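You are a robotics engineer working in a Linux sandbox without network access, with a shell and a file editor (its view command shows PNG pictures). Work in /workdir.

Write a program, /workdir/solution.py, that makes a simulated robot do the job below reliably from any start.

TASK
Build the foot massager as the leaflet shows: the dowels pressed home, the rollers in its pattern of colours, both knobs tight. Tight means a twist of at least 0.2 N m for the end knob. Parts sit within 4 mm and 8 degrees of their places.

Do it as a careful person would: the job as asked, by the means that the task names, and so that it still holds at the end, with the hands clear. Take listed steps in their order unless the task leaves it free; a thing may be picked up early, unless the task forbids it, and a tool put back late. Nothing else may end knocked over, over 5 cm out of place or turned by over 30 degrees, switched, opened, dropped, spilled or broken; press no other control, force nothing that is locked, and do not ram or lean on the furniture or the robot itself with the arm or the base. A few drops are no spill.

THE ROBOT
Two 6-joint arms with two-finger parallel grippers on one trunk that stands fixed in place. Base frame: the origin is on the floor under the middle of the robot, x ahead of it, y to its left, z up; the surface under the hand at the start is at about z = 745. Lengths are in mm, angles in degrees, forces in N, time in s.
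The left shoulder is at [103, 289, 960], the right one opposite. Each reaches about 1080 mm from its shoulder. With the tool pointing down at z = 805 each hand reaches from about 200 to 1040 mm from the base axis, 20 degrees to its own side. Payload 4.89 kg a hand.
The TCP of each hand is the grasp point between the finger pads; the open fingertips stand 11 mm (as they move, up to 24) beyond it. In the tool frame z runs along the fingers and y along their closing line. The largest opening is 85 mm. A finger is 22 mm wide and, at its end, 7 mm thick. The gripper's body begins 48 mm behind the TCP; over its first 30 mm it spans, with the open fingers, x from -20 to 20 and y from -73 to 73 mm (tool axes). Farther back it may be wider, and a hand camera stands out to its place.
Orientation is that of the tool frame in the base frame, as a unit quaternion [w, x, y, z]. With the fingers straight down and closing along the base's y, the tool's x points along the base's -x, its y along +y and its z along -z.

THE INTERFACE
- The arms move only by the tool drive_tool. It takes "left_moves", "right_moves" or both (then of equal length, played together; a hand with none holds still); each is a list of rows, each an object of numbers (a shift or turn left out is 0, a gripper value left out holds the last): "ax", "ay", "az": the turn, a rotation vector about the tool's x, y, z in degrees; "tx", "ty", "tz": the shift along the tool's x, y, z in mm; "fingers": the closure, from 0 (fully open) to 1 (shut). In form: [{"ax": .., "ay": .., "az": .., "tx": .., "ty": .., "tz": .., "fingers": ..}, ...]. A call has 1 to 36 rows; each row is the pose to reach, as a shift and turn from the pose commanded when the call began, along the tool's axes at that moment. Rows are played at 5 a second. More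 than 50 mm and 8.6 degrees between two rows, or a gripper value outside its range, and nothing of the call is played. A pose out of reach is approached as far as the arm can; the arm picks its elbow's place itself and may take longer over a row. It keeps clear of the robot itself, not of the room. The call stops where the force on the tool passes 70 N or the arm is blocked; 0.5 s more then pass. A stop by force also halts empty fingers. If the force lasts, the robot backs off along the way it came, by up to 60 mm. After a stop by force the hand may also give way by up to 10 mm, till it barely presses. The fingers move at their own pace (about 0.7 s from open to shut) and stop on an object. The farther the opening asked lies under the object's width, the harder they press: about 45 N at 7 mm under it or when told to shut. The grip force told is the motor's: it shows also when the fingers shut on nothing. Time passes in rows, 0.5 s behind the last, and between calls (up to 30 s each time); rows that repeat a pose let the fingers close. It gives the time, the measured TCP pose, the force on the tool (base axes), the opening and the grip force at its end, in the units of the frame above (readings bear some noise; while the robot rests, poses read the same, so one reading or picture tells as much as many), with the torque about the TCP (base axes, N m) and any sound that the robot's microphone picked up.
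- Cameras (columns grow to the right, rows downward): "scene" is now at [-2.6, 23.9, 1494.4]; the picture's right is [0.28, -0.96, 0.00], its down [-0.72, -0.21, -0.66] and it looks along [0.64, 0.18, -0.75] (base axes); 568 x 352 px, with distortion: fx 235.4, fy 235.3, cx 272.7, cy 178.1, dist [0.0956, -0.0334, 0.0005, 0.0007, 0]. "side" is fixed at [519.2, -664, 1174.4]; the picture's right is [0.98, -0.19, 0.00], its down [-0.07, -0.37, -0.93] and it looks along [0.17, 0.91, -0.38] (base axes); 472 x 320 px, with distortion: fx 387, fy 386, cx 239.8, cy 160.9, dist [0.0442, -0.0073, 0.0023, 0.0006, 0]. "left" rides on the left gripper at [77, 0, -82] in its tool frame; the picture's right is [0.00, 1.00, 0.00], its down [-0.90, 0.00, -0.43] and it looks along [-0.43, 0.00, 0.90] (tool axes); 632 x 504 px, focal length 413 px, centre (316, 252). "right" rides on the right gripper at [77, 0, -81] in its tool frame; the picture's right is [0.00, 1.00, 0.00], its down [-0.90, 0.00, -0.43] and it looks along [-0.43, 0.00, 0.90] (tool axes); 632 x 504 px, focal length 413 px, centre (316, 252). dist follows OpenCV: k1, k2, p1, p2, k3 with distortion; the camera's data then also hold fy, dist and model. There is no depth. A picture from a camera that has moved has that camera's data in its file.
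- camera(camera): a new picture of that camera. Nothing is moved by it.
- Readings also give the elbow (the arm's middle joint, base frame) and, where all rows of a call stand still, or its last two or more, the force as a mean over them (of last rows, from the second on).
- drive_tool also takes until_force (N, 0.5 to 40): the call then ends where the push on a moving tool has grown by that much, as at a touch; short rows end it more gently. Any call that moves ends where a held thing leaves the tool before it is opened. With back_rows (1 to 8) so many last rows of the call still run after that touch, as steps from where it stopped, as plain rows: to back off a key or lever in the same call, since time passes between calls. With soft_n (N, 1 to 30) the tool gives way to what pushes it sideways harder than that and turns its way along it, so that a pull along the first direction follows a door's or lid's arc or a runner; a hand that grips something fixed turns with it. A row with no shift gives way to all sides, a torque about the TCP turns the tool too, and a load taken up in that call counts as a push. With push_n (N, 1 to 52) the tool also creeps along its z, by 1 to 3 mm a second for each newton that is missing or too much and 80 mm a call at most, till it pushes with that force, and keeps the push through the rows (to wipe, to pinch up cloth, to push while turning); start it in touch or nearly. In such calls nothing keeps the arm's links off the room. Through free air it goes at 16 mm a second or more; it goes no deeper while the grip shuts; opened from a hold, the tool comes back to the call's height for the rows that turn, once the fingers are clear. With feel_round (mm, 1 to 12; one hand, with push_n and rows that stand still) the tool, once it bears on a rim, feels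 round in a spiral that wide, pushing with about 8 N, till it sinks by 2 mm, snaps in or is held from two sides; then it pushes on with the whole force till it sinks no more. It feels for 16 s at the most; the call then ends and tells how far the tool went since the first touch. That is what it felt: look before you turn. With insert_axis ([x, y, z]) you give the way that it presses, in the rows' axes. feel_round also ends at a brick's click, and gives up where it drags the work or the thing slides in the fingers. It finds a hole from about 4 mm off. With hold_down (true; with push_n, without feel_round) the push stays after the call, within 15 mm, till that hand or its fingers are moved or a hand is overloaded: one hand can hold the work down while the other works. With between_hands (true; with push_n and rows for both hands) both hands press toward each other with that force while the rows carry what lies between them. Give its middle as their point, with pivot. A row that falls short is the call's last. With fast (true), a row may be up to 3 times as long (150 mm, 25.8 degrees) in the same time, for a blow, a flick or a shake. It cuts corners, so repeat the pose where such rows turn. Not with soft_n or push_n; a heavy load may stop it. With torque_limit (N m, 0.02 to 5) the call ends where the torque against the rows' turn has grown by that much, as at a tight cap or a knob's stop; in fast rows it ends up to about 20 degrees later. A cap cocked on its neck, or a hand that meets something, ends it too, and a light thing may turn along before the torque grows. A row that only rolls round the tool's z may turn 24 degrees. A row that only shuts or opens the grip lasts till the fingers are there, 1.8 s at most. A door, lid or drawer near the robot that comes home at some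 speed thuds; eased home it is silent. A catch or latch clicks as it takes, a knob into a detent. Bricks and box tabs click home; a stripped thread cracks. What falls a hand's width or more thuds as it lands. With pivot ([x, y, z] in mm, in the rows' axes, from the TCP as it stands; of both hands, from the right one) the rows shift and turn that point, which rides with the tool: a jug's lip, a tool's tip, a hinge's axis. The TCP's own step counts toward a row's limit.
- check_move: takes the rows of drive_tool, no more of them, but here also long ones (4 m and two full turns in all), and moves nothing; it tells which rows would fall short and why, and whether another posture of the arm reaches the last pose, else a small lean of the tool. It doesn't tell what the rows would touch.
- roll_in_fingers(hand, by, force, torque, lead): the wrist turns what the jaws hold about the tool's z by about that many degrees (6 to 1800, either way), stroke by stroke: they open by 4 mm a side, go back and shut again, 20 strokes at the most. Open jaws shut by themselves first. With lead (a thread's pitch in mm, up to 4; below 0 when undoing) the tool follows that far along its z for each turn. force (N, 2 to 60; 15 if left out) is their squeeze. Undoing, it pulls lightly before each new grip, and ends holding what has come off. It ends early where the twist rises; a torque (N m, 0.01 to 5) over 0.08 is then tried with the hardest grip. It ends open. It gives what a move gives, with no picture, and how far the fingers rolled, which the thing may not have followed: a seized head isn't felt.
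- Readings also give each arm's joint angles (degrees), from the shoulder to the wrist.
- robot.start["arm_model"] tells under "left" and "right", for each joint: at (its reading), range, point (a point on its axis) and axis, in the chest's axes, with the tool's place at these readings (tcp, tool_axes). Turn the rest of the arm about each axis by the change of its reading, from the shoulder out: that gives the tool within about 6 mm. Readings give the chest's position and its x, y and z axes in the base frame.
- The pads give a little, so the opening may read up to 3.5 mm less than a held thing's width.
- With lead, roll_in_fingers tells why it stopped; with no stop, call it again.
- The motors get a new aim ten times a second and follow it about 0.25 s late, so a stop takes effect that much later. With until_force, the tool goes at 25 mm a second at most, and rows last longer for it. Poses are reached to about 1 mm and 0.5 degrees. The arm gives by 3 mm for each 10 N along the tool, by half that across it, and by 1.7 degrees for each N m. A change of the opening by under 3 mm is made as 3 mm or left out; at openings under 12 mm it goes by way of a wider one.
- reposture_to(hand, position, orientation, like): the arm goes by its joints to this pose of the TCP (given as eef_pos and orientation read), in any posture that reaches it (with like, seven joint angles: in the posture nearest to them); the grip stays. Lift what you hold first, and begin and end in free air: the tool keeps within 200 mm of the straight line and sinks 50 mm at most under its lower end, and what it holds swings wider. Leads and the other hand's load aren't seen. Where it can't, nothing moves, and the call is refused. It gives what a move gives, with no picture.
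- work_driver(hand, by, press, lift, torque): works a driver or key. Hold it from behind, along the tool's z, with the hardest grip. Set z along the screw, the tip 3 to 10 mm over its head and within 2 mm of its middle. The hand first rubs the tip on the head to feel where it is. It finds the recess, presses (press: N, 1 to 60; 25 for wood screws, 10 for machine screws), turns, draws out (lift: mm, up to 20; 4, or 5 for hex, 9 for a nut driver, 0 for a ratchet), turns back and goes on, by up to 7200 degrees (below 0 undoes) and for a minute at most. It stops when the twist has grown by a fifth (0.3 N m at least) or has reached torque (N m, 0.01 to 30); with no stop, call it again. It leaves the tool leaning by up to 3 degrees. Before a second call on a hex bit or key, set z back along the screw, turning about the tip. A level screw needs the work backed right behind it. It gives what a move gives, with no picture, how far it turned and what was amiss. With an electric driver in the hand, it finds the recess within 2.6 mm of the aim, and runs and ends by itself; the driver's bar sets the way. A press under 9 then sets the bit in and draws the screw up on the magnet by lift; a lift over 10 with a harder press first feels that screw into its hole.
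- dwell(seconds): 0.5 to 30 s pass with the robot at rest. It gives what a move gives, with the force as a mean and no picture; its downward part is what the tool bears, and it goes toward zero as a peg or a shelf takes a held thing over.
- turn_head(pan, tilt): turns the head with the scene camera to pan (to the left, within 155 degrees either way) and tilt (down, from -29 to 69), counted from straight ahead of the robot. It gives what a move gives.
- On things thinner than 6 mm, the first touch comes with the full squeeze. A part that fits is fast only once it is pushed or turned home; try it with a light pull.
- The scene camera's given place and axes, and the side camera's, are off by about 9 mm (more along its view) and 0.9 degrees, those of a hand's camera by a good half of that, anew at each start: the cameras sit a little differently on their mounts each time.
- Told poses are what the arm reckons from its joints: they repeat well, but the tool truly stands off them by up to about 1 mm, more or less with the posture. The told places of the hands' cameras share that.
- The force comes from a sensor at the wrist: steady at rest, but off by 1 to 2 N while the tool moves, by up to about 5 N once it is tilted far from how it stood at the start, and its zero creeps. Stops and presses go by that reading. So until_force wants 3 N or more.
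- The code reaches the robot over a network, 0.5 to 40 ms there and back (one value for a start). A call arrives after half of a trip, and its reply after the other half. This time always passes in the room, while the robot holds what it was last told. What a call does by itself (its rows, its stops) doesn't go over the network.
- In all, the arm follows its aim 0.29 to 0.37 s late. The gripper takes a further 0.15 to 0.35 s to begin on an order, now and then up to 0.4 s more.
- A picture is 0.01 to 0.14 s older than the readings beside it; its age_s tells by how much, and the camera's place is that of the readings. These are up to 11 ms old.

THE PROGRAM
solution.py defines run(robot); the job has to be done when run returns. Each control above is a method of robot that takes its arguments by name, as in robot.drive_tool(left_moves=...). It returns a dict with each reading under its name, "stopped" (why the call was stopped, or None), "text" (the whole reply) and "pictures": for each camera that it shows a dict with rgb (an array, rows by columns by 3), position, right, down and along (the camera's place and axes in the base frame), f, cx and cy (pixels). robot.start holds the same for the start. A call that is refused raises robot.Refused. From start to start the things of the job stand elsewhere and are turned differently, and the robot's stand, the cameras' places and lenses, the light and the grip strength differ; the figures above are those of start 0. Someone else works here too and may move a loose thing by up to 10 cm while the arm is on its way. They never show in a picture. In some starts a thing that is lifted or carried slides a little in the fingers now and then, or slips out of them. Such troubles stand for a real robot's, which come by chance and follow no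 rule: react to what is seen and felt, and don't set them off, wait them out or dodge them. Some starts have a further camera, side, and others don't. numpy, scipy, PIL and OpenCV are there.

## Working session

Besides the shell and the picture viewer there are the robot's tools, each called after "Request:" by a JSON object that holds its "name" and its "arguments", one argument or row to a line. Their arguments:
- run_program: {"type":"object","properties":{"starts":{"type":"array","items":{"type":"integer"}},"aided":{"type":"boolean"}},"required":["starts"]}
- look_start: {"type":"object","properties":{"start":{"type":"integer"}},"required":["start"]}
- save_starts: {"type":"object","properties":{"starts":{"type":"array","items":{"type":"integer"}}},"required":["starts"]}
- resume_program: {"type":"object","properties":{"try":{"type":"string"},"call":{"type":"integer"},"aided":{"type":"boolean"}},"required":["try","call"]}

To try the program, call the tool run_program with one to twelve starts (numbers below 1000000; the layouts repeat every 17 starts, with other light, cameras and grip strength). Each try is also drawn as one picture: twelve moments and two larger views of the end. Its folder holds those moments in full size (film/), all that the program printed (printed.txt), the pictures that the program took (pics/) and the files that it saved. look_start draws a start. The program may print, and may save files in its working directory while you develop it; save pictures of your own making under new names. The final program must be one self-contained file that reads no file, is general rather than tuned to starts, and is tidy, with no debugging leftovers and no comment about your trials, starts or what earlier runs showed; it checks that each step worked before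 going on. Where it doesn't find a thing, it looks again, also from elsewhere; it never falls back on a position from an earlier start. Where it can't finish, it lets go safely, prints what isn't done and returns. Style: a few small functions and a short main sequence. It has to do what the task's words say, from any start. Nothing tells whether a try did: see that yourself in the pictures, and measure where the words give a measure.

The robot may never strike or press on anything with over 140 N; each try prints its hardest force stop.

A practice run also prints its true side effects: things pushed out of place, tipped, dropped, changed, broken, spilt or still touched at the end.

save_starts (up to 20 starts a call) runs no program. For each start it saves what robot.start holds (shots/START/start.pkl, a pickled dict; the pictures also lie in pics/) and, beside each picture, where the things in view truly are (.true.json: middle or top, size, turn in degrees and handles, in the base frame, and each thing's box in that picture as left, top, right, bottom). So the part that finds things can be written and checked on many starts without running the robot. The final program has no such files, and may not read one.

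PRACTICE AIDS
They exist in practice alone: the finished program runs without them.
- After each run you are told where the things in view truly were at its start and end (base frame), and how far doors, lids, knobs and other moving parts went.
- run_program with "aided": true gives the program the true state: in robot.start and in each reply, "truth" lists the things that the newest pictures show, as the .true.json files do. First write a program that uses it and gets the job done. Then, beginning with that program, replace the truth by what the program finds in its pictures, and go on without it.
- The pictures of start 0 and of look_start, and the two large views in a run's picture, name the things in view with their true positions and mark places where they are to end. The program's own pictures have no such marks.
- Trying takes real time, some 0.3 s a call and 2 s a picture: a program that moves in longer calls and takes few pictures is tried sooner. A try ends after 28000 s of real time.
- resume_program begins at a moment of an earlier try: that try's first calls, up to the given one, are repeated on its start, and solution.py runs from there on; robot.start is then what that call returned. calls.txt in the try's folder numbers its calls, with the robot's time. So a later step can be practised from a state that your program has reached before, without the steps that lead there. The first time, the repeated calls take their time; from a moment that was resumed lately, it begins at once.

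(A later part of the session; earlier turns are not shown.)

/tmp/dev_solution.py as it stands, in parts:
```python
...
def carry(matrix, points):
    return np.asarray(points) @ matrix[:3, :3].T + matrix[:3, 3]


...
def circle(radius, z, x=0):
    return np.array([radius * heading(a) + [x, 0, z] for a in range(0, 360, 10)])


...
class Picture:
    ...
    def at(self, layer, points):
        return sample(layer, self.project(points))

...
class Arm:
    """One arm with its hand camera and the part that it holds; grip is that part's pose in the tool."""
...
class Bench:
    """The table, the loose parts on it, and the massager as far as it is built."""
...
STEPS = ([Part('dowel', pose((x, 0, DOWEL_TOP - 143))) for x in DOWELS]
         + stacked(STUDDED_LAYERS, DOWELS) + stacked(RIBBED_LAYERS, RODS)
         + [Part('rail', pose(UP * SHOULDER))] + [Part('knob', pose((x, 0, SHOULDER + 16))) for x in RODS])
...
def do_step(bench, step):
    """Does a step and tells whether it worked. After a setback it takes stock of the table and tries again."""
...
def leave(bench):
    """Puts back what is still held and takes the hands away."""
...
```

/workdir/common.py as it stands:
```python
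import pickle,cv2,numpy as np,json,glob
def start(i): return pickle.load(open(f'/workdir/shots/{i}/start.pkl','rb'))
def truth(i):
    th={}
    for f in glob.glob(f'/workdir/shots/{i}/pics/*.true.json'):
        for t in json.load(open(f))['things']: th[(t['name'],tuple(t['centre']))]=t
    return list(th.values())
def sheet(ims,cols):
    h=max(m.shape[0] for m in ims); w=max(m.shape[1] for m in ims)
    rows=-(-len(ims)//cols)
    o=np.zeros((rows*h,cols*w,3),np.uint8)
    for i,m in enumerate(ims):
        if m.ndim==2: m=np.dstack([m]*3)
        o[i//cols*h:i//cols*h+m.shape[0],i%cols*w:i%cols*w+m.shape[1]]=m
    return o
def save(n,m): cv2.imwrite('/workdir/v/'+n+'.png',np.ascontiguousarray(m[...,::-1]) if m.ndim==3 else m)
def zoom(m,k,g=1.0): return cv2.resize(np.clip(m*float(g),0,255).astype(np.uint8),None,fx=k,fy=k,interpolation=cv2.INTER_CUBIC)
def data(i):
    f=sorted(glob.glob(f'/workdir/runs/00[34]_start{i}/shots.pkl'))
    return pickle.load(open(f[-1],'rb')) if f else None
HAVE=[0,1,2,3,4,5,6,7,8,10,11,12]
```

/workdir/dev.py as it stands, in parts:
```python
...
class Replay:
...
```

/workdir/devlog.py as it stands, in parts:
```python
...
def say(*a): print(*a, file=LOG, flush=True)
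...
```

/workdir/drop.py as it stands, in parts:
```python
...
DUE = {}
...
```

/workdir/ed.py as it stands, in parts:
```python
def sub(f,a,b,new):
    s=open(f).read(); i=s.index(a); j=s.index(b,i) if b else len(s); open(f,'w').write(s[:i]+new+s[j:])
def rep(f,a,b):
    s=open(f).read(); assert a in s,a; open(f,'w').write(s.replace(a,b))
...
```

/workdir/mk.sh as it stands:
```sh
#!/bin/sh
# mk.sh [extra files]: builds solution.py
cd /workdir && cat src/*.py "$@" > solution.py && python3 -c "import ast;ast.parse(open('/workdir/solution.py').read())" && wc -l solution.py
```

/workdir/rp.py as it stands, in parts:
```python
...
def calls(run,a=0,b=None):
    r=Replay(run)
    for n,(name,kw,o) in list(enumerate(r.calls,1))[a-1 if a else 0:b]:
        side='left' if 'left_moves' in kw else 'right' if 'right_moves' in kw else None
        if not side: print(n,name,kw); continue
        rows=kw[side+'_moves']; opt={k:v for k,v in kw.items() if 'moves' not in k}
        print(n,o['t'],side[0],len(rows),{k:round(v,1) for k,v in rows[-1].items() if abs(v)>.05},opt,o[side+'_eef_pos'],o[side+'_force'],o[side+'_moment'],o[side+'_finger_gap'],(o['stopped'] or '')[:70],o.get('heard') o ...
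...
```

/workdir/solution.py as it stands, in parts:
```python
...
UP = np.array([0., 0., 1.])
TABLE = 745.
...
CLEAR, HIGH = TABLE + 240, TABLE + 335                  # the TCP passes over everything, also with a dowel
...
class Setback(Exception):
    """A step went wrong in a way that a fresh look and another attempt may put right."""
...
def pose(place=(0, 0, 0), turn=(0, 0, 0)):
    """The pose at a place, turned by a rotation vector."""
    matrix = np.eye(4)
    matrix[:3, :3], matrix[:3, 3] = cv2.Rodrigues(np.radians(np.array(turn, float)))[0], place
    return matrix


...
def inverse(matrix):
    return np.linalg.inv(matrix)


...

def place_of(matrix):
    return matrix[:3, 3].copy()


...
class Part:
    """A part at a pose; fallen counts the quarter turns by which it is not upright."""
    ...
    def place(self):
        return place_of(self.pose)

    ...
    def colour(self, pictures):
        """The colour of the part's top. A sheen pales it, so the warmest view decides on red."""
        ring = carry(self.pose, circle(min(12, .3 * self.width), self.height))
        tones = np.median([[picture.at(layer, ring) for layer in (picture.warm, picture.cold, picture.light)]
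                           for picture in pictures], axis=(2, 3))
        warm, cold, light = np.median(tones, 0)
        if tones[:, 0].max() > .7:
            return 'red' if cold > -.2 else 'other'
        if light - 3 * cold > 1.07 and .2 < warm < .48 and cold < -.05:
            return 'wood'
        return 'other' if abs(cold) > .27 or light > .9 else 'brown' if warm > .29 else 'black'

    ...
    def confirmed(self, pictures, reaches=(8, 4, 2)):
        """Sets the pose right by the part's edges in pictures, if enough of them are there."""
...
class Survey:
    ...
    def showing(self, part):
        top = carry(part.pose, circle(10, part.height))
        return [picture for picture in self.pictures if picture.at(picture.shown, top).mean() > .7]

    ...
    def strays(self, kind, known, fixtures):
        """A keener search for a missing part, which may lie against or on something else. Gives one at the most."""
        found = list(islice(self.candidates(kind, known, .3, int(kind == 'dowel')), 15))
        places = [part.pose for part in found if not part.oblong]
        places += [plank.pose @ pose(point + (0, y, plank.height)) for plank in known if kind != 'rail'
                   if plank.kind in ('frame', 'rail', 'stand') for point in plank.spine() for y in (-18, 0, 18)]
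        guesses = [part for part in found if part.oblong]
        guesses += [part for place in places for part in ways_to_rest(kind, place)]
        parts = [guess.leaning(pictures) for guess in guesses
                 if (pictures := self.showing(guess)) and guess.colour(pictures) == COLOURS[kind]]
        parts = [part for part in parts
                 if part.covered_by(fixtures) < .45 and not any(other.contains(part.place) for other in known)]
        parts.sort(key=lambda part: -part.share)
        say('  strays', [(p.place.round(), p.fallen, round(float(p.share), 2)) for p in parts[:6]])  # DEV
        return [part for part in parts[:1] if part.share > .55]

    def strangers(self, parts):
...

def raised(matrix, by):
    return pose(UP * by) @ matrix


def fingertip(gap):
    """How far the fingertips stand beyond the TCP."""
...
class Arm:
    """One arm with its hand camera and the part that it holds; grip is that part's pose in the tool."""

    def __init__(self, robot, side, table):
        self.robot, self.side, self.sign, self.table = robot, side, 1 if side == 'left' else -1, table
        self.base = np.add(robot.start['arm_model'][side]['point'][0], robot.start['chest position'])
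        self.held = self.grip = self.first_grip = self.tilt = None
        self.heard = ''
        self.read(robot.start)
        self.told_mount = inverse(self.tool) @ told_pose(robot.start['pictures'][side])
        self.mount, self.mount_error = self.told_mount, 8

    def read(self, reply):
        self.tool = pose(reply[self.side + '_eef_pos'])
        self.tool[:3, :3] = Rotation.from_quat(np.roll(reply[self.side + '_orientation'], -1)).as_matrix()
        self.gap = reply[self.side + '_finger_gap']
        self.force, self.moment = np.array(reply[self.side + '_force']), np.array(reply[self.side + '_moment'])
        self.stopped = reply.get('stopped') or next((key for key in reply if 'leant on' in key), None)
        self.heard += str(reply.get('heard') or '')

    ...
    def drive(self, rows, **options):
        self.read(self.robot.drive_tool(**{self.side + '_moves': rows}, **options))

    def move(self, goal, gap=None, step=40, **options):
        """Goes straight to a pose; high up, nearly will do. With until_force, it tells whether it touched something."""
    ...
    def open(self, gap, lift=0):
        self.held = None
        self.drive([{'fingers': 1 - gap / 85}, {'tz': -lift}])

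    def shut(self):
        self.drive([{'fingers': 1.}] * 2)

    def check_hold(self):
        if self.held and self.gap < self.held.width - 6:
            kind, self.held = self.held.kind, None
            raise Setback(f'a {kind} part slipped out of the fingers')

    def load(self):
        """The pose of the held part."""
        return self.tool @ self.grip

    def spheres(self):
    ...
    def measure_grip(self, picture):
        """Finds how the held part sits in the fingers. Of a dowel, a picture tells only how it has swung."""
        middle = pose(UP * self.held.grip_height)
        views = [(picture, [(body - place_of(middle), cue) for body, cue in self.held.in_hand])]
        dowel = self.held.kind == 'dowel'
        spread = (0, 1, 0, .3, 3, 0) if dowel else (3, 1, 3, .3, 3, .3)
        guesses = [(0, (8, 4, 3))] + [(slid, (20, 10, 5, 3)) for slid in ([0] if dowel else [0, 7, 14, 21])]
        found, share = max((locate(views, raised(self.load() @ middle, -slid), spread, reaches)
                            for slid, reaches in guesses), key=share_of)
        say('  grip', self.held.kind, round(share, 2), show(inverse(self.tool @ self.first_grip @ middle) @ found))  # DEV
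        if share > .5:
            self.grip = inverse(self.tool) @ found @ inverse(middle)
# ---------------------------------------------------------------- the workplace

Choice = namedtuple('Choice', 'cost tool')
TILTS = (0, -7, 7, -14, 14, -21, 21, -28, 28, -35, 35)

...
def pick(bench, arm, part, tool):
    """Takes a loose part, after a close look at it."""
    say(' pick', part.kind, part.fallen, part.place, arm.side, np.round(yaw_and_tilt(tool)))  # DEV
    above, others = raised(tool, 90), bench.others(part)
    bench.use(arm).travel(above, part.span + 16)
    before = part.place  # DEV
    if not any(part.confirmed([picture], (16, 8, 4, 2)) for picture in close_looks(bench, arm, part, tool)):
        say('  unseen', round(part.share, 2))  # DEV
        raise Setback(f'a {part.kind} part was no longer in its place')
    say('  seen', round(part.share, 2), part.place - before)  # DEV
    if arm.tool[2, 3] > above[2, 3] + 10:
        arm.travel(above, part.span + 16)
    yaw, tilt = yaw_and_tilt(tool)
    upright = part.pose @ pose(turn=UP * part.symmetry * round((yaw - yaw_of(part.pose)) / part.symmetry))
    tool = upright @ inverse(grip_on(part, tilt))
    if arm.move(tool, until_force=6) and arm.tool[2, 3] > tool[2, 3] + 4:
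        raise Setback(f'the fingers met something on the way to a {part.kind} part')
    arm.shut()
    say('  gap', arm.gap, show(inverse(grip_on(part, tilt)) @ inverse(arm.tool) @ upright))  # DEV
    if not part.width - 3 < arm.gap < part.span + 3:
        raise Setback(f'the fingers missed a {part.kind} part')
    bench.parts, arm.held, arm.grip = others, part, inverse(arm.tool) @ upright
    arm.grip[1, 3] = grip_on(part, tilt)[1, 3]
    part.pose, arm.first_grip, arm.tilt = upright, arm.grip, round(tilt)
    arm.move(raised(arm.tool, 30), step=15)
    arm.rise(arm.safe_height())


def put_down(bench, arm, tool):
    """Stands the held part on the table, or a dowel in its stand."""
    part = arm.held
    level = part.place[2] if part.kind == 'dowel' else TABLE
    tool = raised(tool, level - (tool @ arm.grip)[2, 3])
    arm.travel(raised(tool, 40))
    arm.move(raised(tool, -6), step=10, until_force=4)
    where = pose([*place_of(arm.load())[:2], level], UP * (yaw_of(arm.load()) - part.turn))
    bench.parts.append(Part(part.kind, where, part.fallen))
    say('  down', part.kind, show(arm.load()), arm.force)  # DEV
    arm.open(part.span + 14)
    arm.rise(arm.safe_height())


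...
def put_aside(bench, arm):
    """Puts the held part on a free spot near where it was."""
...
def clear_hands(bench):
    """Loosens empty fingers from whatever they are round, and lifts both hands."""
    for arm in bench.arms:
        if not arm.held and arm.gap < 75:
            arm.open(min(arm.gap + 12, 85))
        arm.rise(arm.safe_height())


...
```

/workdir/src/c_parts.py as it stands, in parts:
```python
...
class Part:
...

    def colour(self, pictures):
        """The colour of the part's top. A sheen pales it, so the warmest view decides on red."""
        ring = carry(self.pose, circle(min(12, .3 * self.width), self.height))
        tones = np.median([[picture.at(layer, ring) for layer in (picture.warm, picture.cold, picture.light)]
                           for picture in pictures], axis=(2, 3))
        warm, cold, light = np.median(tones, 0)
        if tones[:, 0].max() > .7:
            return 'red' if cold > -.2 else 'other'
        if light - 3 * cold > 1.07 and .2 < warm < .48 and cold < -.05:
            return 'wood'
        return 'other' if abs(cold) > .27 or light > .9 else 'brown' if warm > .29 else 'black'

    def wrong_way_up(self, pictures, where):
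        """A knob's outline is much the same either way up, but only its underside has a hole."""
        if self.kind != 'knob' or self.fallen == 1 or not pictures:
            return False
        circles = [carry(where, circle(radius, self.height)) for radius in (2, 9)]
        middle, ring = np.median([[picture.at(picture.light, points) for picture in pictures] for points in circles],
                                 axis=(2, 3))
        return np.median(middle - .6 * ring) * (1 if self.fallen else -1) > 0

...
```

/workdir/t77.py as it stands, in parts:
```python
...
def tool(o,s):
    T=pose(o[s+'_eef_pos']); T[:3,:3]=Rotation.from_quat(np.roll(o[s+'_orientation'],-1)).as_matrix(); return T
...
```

```bash
cd /workdir && cp -r src src_059
cat ed.py; cat drop.py; python3 - <<'EOF'
from ed import *
sub(C,'''    def colour(self, pictures):''','''    def wrong_way_up''','''    def colour(self, pictures):
        """The colour of the part's top. A sheen pales red; what sets it off from brown is its lack of yellow."""
        ring = carry(self.pose, circle(min(12, .3 * self.width), self.height))
        tones = np.median([[picture.at(layer, ring) for layer in (picture.warm, picture.cold, picture.light)]
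                           for picture in pictures], axis=(2, 3))
        warm, cold, light = np.median(tones, 0)
        if np.percentile(np.minimum(tones[:, 0] + .08, tones[:, 0] + tones[:, 1]), 75) > .55:
            return 'red'
        if light - 3 * cold > 1.07 and .2 < warm < .48 and cold < -.05:
            return 'wood'
        return 'other' if abs(cold) > .27 or light > .9 or warm > .7 else 'brown' if warm > .29 else 'black'

''')
EOF
grep -n -A16 "def colour" src/c_parts.py
```

```text
def sub(f,a,b,new):
    s=open(f).read(); i=s.index(a); j=s.index(b,i) if b else len(s); open(f,'w').write(s[:i]+new+s[j:])
def rep(f,a,b):
    s=open(f).read(); assert a in s,a; open(f,'w').write(s.replace(a,b))
A,B,C,D,E,F=['/workdir/src/'+n+'.py' for n in 'a_head b_vision c_parts d_arm e_bench f_job'.split()]

# ---- dev: lets parts fall on purpose
CHANCE = {'dowel': .4, 'rail': .5, 'knob': .3, 'red': .12, 'brown': .12, 'ribbed': .2}
plain_drive, plain_pick = Arm.drive, pick
DUE = {}
def pick(bench, arm, part, tool):
    plain_pick(bench, arm, part, tool)
    rng = DUE.setdefault('rng', np.random.default_rng(int(abs(bench.robot.start['right_eef_pos'][0] * 1000 + bench.robot.start['pictures']['left']['rgb'].sum()))))
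    DUE['rows'] = int(rng.integers(2, 16)) if rng.random() < CHANCE[part.kind] and not part.fallen else None
def drive(self, rows, **options):
    if self.held and DUE.get('rows') and not options and self.tool[2, 3] > TABLE + 200:
        if DUE['rows'] >= len(rows):
            DUE['rows'] = max(DUE['rows'] - len(rows), 1)
        else:
            k, DUE['rows'] = DUE['rows'], None
            rows = [dict(row) for row in rows[:k + 3]]
            rows[k - 1]['fingers'] = 1 - (self.gap + 10) / 85
            plain_drive(self, rows)
            say('  DROPPED', self.held.kind, place_of(self.tool))
            return plain_drive(self, [{}, {}, {'fingers': 1.}, {}])
    plain_drive(self, rows, **options)
Arm.drive = drive
114:    def colour(self, pictures):
115-        """The colour of the part's top. A sheen pales red; what sets it off from brown is its lack of yellow."""
116-        ring = carry(self.pose, circle(min(12, .3 * self.width), self.height))
117-        tones = np.median([[picture.at(layer, ring) for layer in (picture.warm, picture.cold, picture.light)]
118-                           for picture in pictures], axis=(2, 3))
119-        warm, cold, light = np.median(tones, 0)
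120-        if np.percentile(np.minimum(tones[:, 0] + .08, tones[:, 0] + tones[:, 1]), 75) > .55:
121-            return 'red'
122-        if light - 3 * cold > 1.07 and .2 < warm < .48 and cold < -.05:
123-            return 'wood'
124-        return 'other' if abs(cold) > .27 or light > .9 or warm > .7 else 'brown' if warm > .29 else 'black'
125-
126-    def wrong_way_up(self, pictures, where):
127-        """A knob's outline is much the same either way up, but only its underside has a hole."""
128-        if self.kind != 'knob' or self.fallen == 1 or not pictures:
129-            return False
130-        circles = [carry(where, circle(radius, self.height)) for radius in (2, 9)]
```

```bash
cd /workdir && python3 - <<'EOF'
from ed import *
rep(C,'''        if np.percentile(np.minimum(tones[:, 0] + .08, tones[:, 0] + tones[:, 1]), 75) > .55:
            return 'red'
''','''        if np.percentile(tones[:, 0] + np.minimum(tones[:, 1], .1), 75) > .53:
            return 'red' if cold > -.2 else 'other'
''')
rep(C,'''abs(cold) > .27 or light > .9 or warm > .7 else''','''abs(cold) > .27 or light > .9 else''')
rep(C,'''        return [part for part in parts[:1] if part.share > .55]
''','''        return [self.settled(part) for part in parts[:1] if part.share > .55]

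    def settled(self, part):
        """A level part that seems to float a little is fitted again as resting on the table."""
        resting = Part(part.kind, raised(part.pose, TABLE - part.place[2]), part.fallen)
        floats = not part.leans and part.place[2] < TABLE + 8
        return resting if floats and resting.confirmed(self.showing(resting)) else part
''')
rep(D,'''def raised(matrix, by):
    return pose(UP * by) @ matrix


''','')
rep(A,'''def place_of(matrix):''','''def raised(matrix, by):
    return pose(UP * by) @ matrix


def place_of(matrix):''')
rep(D,'''        self.heard = ''
        self.read''','''        self.heard, self.askew = '', False
        self.read''')
rep(D,'''    """One arm with its hand camera and the part that it holds; grip is that part's pose in the tool."""''',
'''    """One arm with its hand camera and the part that it holds; grip is that part's pose in the tool, unless askew."""''')
rep(D,'''        self.held = None
        self.drive([{'fingers': 1 - gap''','''        self.held, self.askew = None, False
        self.drive([{'fingers': 1 - gap''')
sub(D,'''    def check_hold(self):''','''    def load(self):''','''    def check_hold(self):
        """Notices a slip. High over the table, fingers that do not shut have caught the part askew."""
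        if self.held and not self.askew and self.gap < self.held.width - 6:
            self.shut()
            self.askew = self.gap > 3 and self.tool[2, 3] > CLEAR - 20
            kind, self.held = self.held.kind, self.held if self.askew else None
            raise Setback(f'a {kind} part slipped {"in" if self.askew else "out of"} the fingers')

''')
rep(D,'''            self.grip = inverse(self.tool) @ found @ inverse(middle)
''','''            self.grip = inverse(self.tool) @ found @ inverse(middle)
        elif share < .35 and not dowel:
            self.askew = True
            raise Setback(f'a {self.held.kind} part no longer sat between the pads')
''')
rep(F,'''    if arm.move(tool, until_force=6) and arm.tool[2, 3] > tool[2, 3] + 4:
''','''    deeper = 4 if part.kind == 'dowel' and part.fallen else 0   # so thin a part needs the fingertips on the table
    if arm.move(raised(tool, -deeper), until_force=6) and arm.tool[2, 3] > tool[2, 3] + 4:
''')
rep(F,'''    level = part.place[2] if part.kind == 'dowel' else TABLE''','''    level = part.place[2] if part.kind == 'dowel' and not part.fallen else TABLE''')
rep(F,'''    """Loosens empty fingers from whatever they are round, and lifts both hands."""
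    for arm in bench.arms:
''','''    """Puts down what is held askew, loosens empty fingers from whatever they are round, and lifts both hands."""
    for arm in bench.arms:
        if arm.askew:
            put_aside(bench, arm)
''')
EOF
grep -n -B3 -A3 "def raised" src/*.py | head -20; awk 'length>120 && !/# DEV$/' src/*.py
cat > t106.py <<'EOF'
# t106.py RUN..: old against new colour rule on every colour() call of a recorded run's surveys (run's own code)
import sys,pickle,numpy as np,dev
from common import *
for run in sys.argv[1:]:
    src=open(f'/workdir/runs/{run}/solution.py').read().split('# ---- dev logging')[0]
    g={'say':lambda *a:None,'show':dev.show,'true_frame':lambda T:None,'print':lambda *a:None}; exec(src,g)
    r=dev.Replay(run); r.t=0; oc=g['Part'].colour; N=[0]
    def col(s,P):
        a,b=oc(s,P),dev.Part.colour(s,P); N[0]+=1
        if a!=b and s.kind!='dowel':
            ring=dev.carry(s.pose,dev.circle(min(12,.3*s.width),s.height)); t=np.median([[q.at(l,ring) for l in (q.warm,q.cold,q.light)] for q in P],axis=(2,3))
            print(run,r.n,s.kind,s.fallen,s.place.round(),a,'->',b,t[:,0].round(2),t[:,1].round(2),flush=True)
        return a
    g['Part'].colour=col
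    L=open(f'/workdir/runs/{run}/log.txt').read(); import re
    last=max([0]+[int(n) for n in re.findall(r'SETBACK (\d+)',L)]); r.calls=r.calls[:min(last+45,400)]
    try: g['run'](r)
    except dev.Replay.End as e: print(run,'calls',N[0],flush=True)
EOF
export OMP_NUM_THREADS=1; (timeout 480 python3 t106.py 048_start206 049_start215 > o1.txt & timeout 480 python3 t106.py 056_start232 054_start217 > o2.txt; wait); cut -c1-200 o1.txt o2.txt | head -50
```

```text
src/a_head.py-63-    return np.asarray(points) @ matrix[:3, :3].T + matrix[:3, 3]
src/a_head.py-64-
src/a_head.py-65-
src/a_head.py:66:def raised(matrix, by):
src/a_head.py-67-    return pose(UP * by) @ matrix
src/a_head.py-68-
src/a_head.py-69-
048_start206 calls 134
049_start215 226 knob 0 [ 565. -382.  745.] brown -> red [0.57] [0.07]
049_start215 calls 130
056_start232 calls 94
054_start217 calls 93
```

```bash
cd /workdir && python3 - <<'EOF'
from ed import *
rep(C,'''        return resting if floats and resting.confirmed(self.showing(resting)) else part
''','''        say('  settle', part.place, part.leans, floats and resting.confirmed(self.showing(resting)), resting.place, resting.share)  # DEV
        return resting if floats and resting.confirmed(self.showing(resting)) else part
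''')
s=open('drop.py').read().replace("{'dowel': .4, 'rail': .5, 'knob': .3, 'red': .12, 'brown': .12, 'ribbed': .2}","{'dowel': 1, 'brown': 0}")
s+='''
plain_measure = Arm.measure_grip
def measure_grip(self, picture):
    if self.held.kind == 'brown' and not DUE.get('askew'):
        DUE['askew'] = True
        picture = copy(picture); picture.rgb = picture.rgb * 0
    plain_measure(self, picture)
Arm.measure_grip = measure_grip
def run(robot):
    bench = Bench(robot)
    for step in STEPS[:3]:
        say('STEP', step.kind, step.place, 'call', len(robot.calls), 't', robot.t)
        if not do_step(bench, step):
            print('Not done', step.kind)
            break
    leave(bench)
'''
s=s.replace("and not part.fallen else None","and not part.fallen and not DUE.get(len(bench.fitted)) else None\n    DUE[len(bench.fitted)] = True")
open('drop2.py','w').write(s)
EOF
./mk.sh drop2.py devlog.py
```

```text
1541 solution.py
```

Request:
{"name": "run_program", "arguments": {
  "starts": [309,101,102,312,313,314],
  "aided": false
}}

```text
start 309: the program ran to its end; ended at 476 s after 263 calls; force stops 0; side effects: none; picture: runs/060_start309/film.png
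truly, at the start (base frame, mm): massager frame middle [755.0, 146.0, 827.0], turned -93.0 degrees; ribbed roller middle [766.0, 306.0, 765.0], turned -163.0 degrees; ribbed roller middle [846.0, 282.0, 765.0], turned -105.0 degrees; ribbed roller middle [725.0, -32.0, 765.0], turned -123.0 degrees; brown studded roller middle [759.0, 399.0, 760.0], turned 57.0 degrees; red studded roller middle [628.0, -36.0, 760.0], turned 74.0 degrees; brown studded roller middle [938.0, -15.0, 760.0], turned -18.0 degrees; red studded roller middle [645.0, -124.0, 760.0], turned 105.0 degrees; red studded roller middle [985.0, 150.0, 760.0], turned -100.0 degrees; brown studded roller middle [789.0, -155.0, 760.0], turned 162.0 degrees; red studded roller middle [723.0, -129.0, 760.0], turned -152.0 degrees; brown studded roller middle [743.0, 522.0, 760.0], turned -55.0 degrees; ribbed roller middle [687.0, 314.0, 765.0], turned -45.0 degrees; ribbed roller middle [660.0, 242.0, 765.0], turned 114.0 degrees; ribbed roller middle [797.0, -6.0, 765.0], turned -180.0 degrees; side rail middle [915.0, 195.0, 753.0], turned -90.0 degrees
truly, at the end (base frame, mm): massager frame middle [755.0, 146.0, 827.0], turned -93.0 degrees; ribbed roller middle [766.0, 306.0, 765.0], turned -163.0 degrees; ribbed roller middle [846.0, 282.0, 765.0], turned -105.0 degrees; ribbed roller middle [725.0, -32.0, 765.0], turned -123.0 degrees; brown studded roller middle [756.0, 172.0, 776.0], turned 35.0 degrees; red studded roller middle [628.0, -36.0, 760.0], turned 74.0 degrees; brown studded roller middle [938.0, -15.0, 760.0], turned -18.0 degrees; red studded roller middle [645.0, -124.0, 760.0], turned 105.0 degrees; red studded roller middle [985.0, 150.0, 760.0], turned -100.0 degrees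; brown studded roller middle [789.0, -155.0, 760.0], turned 162.0 degrees; red studded roller middle [723.0, -129.0, 760.0], turned -152.0 degrees; brown studded roller middle [743.0, 522.0, 760.0], turned -55.0 degrees; ribbed roller middle [687.0, 314.0, 765.0], turned -45.0 degrees; ribbed roller middle [660.0, 242.0, 765.0], turned 114.0 degrees; ribbed roller middle [797.0, -6.0, 765.0], turned -180.0 degrees; side rail middle [915.0, 195.0, 753.0], turned -90.0 degrees
Setback: a dowel part slipped out of the fingers
Setback: a brown part no longer sat between the pads

start 101: the program ran to its end; ended at 453 s after 251 calls; force stops 0; side effects: none; picture: runs/060_start101/film.png
truly, at the start (base frame, mm): massager frame middle [510.0, 108.0, 827.0], turned -94.0 degrees; ribbed roller middle [498.0, 345.0, 765.0], turned -91.0 degrees; ribbed roller middle [682.0, 397.0, 765.0], turned 122.0 degrees; ribbed roller middle [388.0, -80.0, 765.0], turned -173.0 degrees; brown studded roller middle [407.0, 36.0, 760.0], turned -35.0 degrees; red studded roller middle [576.0, 316.0, 760.0], turned 154.0 degrees; brown studded roller middle [402.0, -179.0, 760.0], turned 179.0 degrees; red studded roller middle [687.0, -192.0, 760.0], turned 9.0 degrees; red studded roller middle [728.0, 216.0, 760.0], turned 92.0 degrees; brown studded roller middle [476.0, -143.0, 760.0], turned -178.0 degrees; red studded roller middle [393.0, 221.0, 760.0], turned -110.0 degrees; brown studded roller middle [404.0, 309.0, 760.0], turned -135.0 degrees; ribbed roller middle [594.0, 209.0, 765.0], turned -137.0 degrees; ribbed roller middle [489.0, -52.0, 765.0], turned 8.0 degrees; ribbed roller middle [548.0, -158.0, 765.0], turned -48.0 degrees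; side rail middle [665.0, 195.0, 753.0], turned -90.0 degrees
truly, at the end (base frame, mm): massager frame middle [510.0, 108.0, 827.0], turned -94.0 degrees; ribbed roller middle [498.0, 345.0, 765.0], turned -91.0 degrees; ribbed roller middle [682.0, 397.0, 765.0], turned 122.0 degrees; ribbed roller middle [388.0, -80.0, 765.0], turned -173.0 degrees; brown studded roller middle [512.0, 135.0, 776.0], turned -28.0 degrees; red studded roller middle [576.0, 316.0, 760.0], turned 154.0 degrees; brown studded roller middle [402.0, -179.0, 760.0], turned 179.0 degrees; red studded roller middle [687.0, -192.0, 760.0], turned 9.0 degrees; red studded roller middle [728.0, 216.0, 760.0], turned 92.0 degrees; brown studded roller middle [476.0, -143.0, 760.0], turned -178.0 degrees; red studded roller middle [393.0, 221.0, 760.0], turned -110.0 degrees; brown studded roller middle [404.0, 309.0, 760.0], turned -135.0 degrees; ribbed roller middle [596.0, 210.0, 765.0], turned -139.0 degrees; ribbed roller middle [489.0, -52.0, 765.0], turned 8.0 degrees; ribbed roller middle [548.0, -158.0, 765.0], turned -48.0 degrees; side rail middle [665.0, 195.0, 753.0], turned -90.0 degrees
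Setback: a dowel part slipped out of the fingers
Setback: a brown part no longer sat between the pads

start 102: the program ran to its end; ended at 934 s after 481 calls; force stops 0; side effects: none; picture: runs/060_start102/film.png
truly, at the start (base frame, mm): massager frame middle [680.0, 165.0, 827.0], turned -90.0 degrees; ribbed roller middle [554.0, 96.0, 765.0], turned -57.0 degrees; ribbed roller middle [883.0, 184.0, 765.0], turned -158.0 degrees; ribbed roller middle [618.0, -5.0, 765.0], turned -3.0 degrees; brown studded roller middle [608.0, 498.0, 760.0], turned -134.0 degrees; red studded roller middle [513.0, 244.0, 760.0], turned 142.0 degrees; brown studded roller middle [592.0, -176.0, 760.0], turned 179.0 degrees; red studded roller middle [895.0, -115.0, 760.0], turned 80.0 degrees; red studded roller middle [588.0, 334.0, 760.0], turned 95.0 degrees; brown studded roller middle [639.0, -114.0, 760.0], turned 4.0 degrees; red studded roller middle [552.0, -93.0, 760.0], turned -72.0 degrees; brown studded roller middle [788.0, 448.0, 760.0], turned -118.0 degrees; ribbed roller middle [675.0, 421.0, 765.0], turned -11.0 degrees; ribbed roller middle [705.0, -34.0, 765.0], turned -117.0 degrees; ribbed roller middle [751.0, 176.0, 765.0], turned -105.0 degrees; side rail middle [815.0, 245.0, 753.0], turned -90.0 degrees
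truly, at the end (base frame, mm): massager frame middle [681.0, 166.0, 827.0], turned -90.0 degrees; ribbed roller middle [554.0, 96.0, 765.0], turned -57.0 degrees; ribbed roller middle [883.0, 184.0, 765.0], turned -158.0 degrees; ribbed roller middle [618.0, -5.0, 765.0], turned -3.0 degrees; brown studded roller middle [608.0, 498.0, 760.0], turned -134.0 degrees; red studded roller middle [513.0, 244.0, 760.0], turned 142.0 degrees; brown studded roller middle [592.0, -176.0, 760.0], turned 179.0 degrees; red studded roller middle [895.0, -115.0, 760.0], turned 80.0 degrees; red studded roller middle [588.0, 334.0, 760.0], turned 95.0 degrees; brown studded roller middle [657.0, -158.0, 760.0], turned 12.0 degrees; red studded roller middle [552.0, -93.0, 760.0], turned -72.0 degrees; brown studded roller middle [681.0, 193.0, 776.0], turned 155.0 degrees; ribbed roller middle [675.0, 421.0, 765.0], turned -11.0 degrees; ribbed roller middle [690.0, -104.0, 765.0], turned -117.0 degrees; ribbed roller middle [751.0, 176.0, 765.0], turned -105.0 degrees; side rail middle [815.0, 245.0, 753.0], turned -90.0 degrees
Setback: a dowel part slipped out of the fingers
Setback: a dowel did not go home
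Setback: no dowel part was found
Setback: a dowel part slipped out of the fingers
Setback: a brown part slipped out of the fingers
Setback: a brown part no longer sat between the pads

start 312: the program ran to its end; ended at 473 s after 272 calls; force stops 0; side effects: none; picture: runs/060_start312/film.png
truly, at the start (base frame, mm): massager frame middle [797.0, 170.0, 827.0], turned -79.0 degrees; ribbed roller middle [666.0, 396.0, 765.0], turned 161.0 degrees; ribbed roller middle [891.0, 96.0, 765.0], turned -89.0 degrees; ribbed roller middle [609.0, -89.0, 765.0], turned -21.0 degrees; brown studded roller middle [857.0, 486.0, 760.0], turned -128.0 degrees; red studded roller middle [707.0, 294.0, 760.0], turned 111.0 degrees; brown studded roller middle [727.0, -157.0, 760.0], turned -173.0 degrees; red studded roller middle [753.0, -6.0, 760.0], turned -161.0 degrees; red studded roller middle [729.0, 497.0, 760.0], turned 140.0 degrees; brown studded roller middle [928.0, -152.0, 760.0], turned -180.0 degrees; red studded roller middle [818.0, -110.0, 760.0], turned 34.0 degrees; brown studded roller middle [657.0, 99.0, 760.0], turned -158.0 degrees; ribbed roller middle [929.0, 378.0, 765.0], turned -95.0 degrees; ribbed roller middle [821.0, -32.0, 765.0], turned -159.0 degrees; ribbed roller middle [648.0, -189.0, 765.0], turned 42.0 degrees; side rail middle [963.0, 181.0, 753.0], turned 90.0 degrees
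truly, at the end (base frame, mm): massager frame middle [797.0, 170.0, 827.0], turned -79.0 degrees; ribbed roller middle [666.0, 396.0, 765.0], turned 161.0 degrees; ribbed roller middle [891.0, 96.0, 765.0], turned -89.0 degrees; ribbed roller middle [609.0, -89.0, 765.0], turned -21.0 degrees; brown studded roller middle [857.0, 486.0, 760.0], turned -128.0 degrees; red studded roller middle [707.0, 294.0, 760.0], turned 111.0 degrees; brown studded roller middle [727.0, -157.0, 760.0], turned -173.0 degrees; red studded roller middle [753.0, -6.0, 760.0], turned -161.0 degrees; red studded roller middle [729.0, 497.0, 760.0], turned 140.0 degrees; brown studded roller middle [928.0, -152.0, 760.0], turned -180.0 degrees; red studded roller middle [818.0, -110.0, 760.0], turned 34.0 degrees; brown studded roller middle [791.0, 197.0, 776.0], turned -165.0 degrees; ribbed roller middle [929.0, 378.0, 765.0], turned -95.0 degrees; ribbed roller middle [821.0, -32.0, 765.0], turned -159.0 degrees; ribbed roller middle [648.0, -189.0, 765.0], turned 42.0 degrees; side rail middle [963.0, 181.0, 753.0], turned 90.0 degrees
Setback: a dowel part slipped out of the fingers
Setback: a brown part no longer sat between the pads

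start 313: the program ran to its end; ended at 968 s after 413 calls; force stops 0; side effects: fm dowel1 on the floor; picture: runs/060_start313/film.png
truly, at the start (base frame, mm): massager frame middle [766.0, 89.0, 827.0], turned -98.0 degrees; ribbed roller middle [894.0, 254.0, 765.0], turned 168.0 degrees; ribbed roller middle [953.0, 339.0, 765.0], turned -158.0 degrees; ribbed roller middle [989.0, -200.0, 765.0], turned 30.0 degrees; brown studded roller middle [810.0, 273.0, 760.0], turned -42.0 degrees; red studded roller middle [831.0, 389.0, 760.0], turned -146.0 degrees; brown studded roller middle [662.0, -173.0, 760.0], turned 27.0 degrees; red studded roller middle [730.0, -132.0, 760.0], turned 170.0 degrees; red studded roller middle [724.0, 484.0, 760.0], turned 159.0 degrees; brown studded roller middle [758.0, -268.0, 760.0], turned 150.0 degrees; red studded roller middle [675.0, 29.0, 760.0], turned -150.0 degrees; brown studded roller middle [670.0, 249.0, 760.0], turned -10.0 degrees; ribbed roller middle [732.0, 337.0, 765.0], turned -131.0 degrees; ribbed roller middle [847.0, -73.0, 765.0], turned -163.0 degrees; ribbed roller middle [662.0, 178.0, 765.0], turned -22.0 degrees; side rail middle [886.0, 97.0, 753.0], turned 82.0 degrees
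truly, at the end (base frame, mm): massager frame middle [766.0, 89.0, 827.0], turned -98.0 degrees; ribbed roller middle [894.0, 254.0, 765.0], turned 168.0 degrees; ribbed roller middle [953.0, 339.0, 765.0], turned -158.0 degrees; ribbed roller middle [989.0, -200.0, 765.0], turned 30.0 degrees; brown studded roller middle [810.0, 273.0, 760.0], turned -42.0 degrees; red studded roller middle [831.0, 389.0, 760.0], turned -146.0 degrees; brown studded roller middle [662.0, -173.0, 760.0], turned 27.0 degrees; red studded roller middle [730.0, -132.0, 760.0], turned 170.0 degrees; red studded roller middle [724.0, 484.0, 760.0], turned 159.0 degrees; brown studded roller middle [758.0, -268.0, 760.0], turned 150.0 degrees; red studded roller middle [675.0, 29.0, 760.0], turned -150.0 degrees; brown studded roller middle [670.0, 249.0, 760.0], turned -10.0 degrees; ribbed roller middle [732.0, 337.0, 765.0], turned -131.0 degrees; ribbed roller middle [847.0, -73.0, 765.0], turned -163.0 degrees; ribbed roller middle [662.0, 178.0, 765.0], turned -22.0 degrees; side rail middle [886.0, 97.0, 753.0], turned 82.0 degrees
Setback: a dowel part slipped out of the fingers
Setback: no dowel part was found
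Setback: no dowel part was found
Setback: no dowel part was found
Setback: no dowel part was found
Setback: no dowel part was found
Setback: no dowel part was found
Setback: no dowel part was found
Setback: no dowel part was found
Setback: no dowel part was found
Setback: no dowel part was found
Not done dowel

start 314: the program ran to its end; ended at 610 s after 318 calls; force stops 0; side effects: none; picture: runs/060_start314/film.png
truly, at the start (base frame, mm): massager frame middle [730.0, 115.0, 827.0], turned -90.0 degrees; ribbed roller middle [653.0, 351.0, 765.0], turned 33.0 degrees; ribbed roller middle [658.0, 103.0, 765.0], turned 97.0 degrees; ribbed roller middle [726.0, -158.0, 765.0], turned 13.0 degrees; brown studded roller middle [569.0, 121.0, 760.0], turned 28.0 degrees; red studded roller middle [723.0, 363.0, 760.0], turned 152.0 degrees; brown studded roller middle [809.0, -258.0, 760.0], turned 99.0 degrees; red studded roller middle [649.0, -208.0, 760.0], turned -14.0 degrees; red studded roller middle [880.0, 60.0, 760.0], turned -84.0 degrees; brown studded roller middle [778.0, -72.0, 760.0], turned -59.0 degrees; red studded roller middle [656.0, 18.0, 760.0], turned -111.0 degrees; brown studded roller middle [616.0, 219.0, 760.0], turned -110.0 degrees; ribbed roller middle [687.0, 277.0, 765.0], turned 40.0 degrees; ribbed roller middle [624.0, -63.0, 765.0], turned 48.0 degrees; ribbed roller middle [583.0, 47.0, 765.0], turned 103.0 degrees; side rail middle [853.0, 277.0, 753.0], turned -106.0 degrees
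truly, at the end (base frame, mm): massager frame middle [728.0, 115.0, 827.0], turned -89.0 degrees; ribbed roller middle [653.0, 351.0, 765.0], turned 33.0 degrees; ribbed roller middle [658.0, 103.0, 765.0], turned 97.0 degrees; ribbed roller middle [726.0, -158.0, 765.0], turned 13.0 degrees; brown studded roller middle [650.0, -126.0, 760.0], turned 14.0 degrees; red studded roller middle [723.0, 363.0, 760.0], turned 152.0 degrees; brown studded roller middle [809.0, -258.0, 760.0], turned 99.0 degrees; red studded roller middle [649.0, -208.0, 760.0], turned -14.0 degrees; red studded roller middle [880.0, 60.0, 760.0], turned -84.0 degrees; brown studded roller middle [778.0, -72.0, 760.0], turned -59.0 degrees; red studded roller middle [656.0, 18.0, 760.0], turned -111.0 degrees; brown studded roller middle [727.0, 142.0, 776.0], turned -118.0 degrees; ribbed roller middle [687.0, 277.0, 765.0], turned 40.0 degrees; ribbed roller middle [624.0, -63.0, 765.0], turned 48.0 degrees; ribbed roller middle [583.0, 47.0, 765.0], turned 103.0 degrees; side rail middle [853.0, 277.0, 753.0], turned -106.0 degrees
Setback: a dowel part slipped out of the fingers
Setback: no dowel part could be reached
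Setback: a brown part no longer sat between the pads
```

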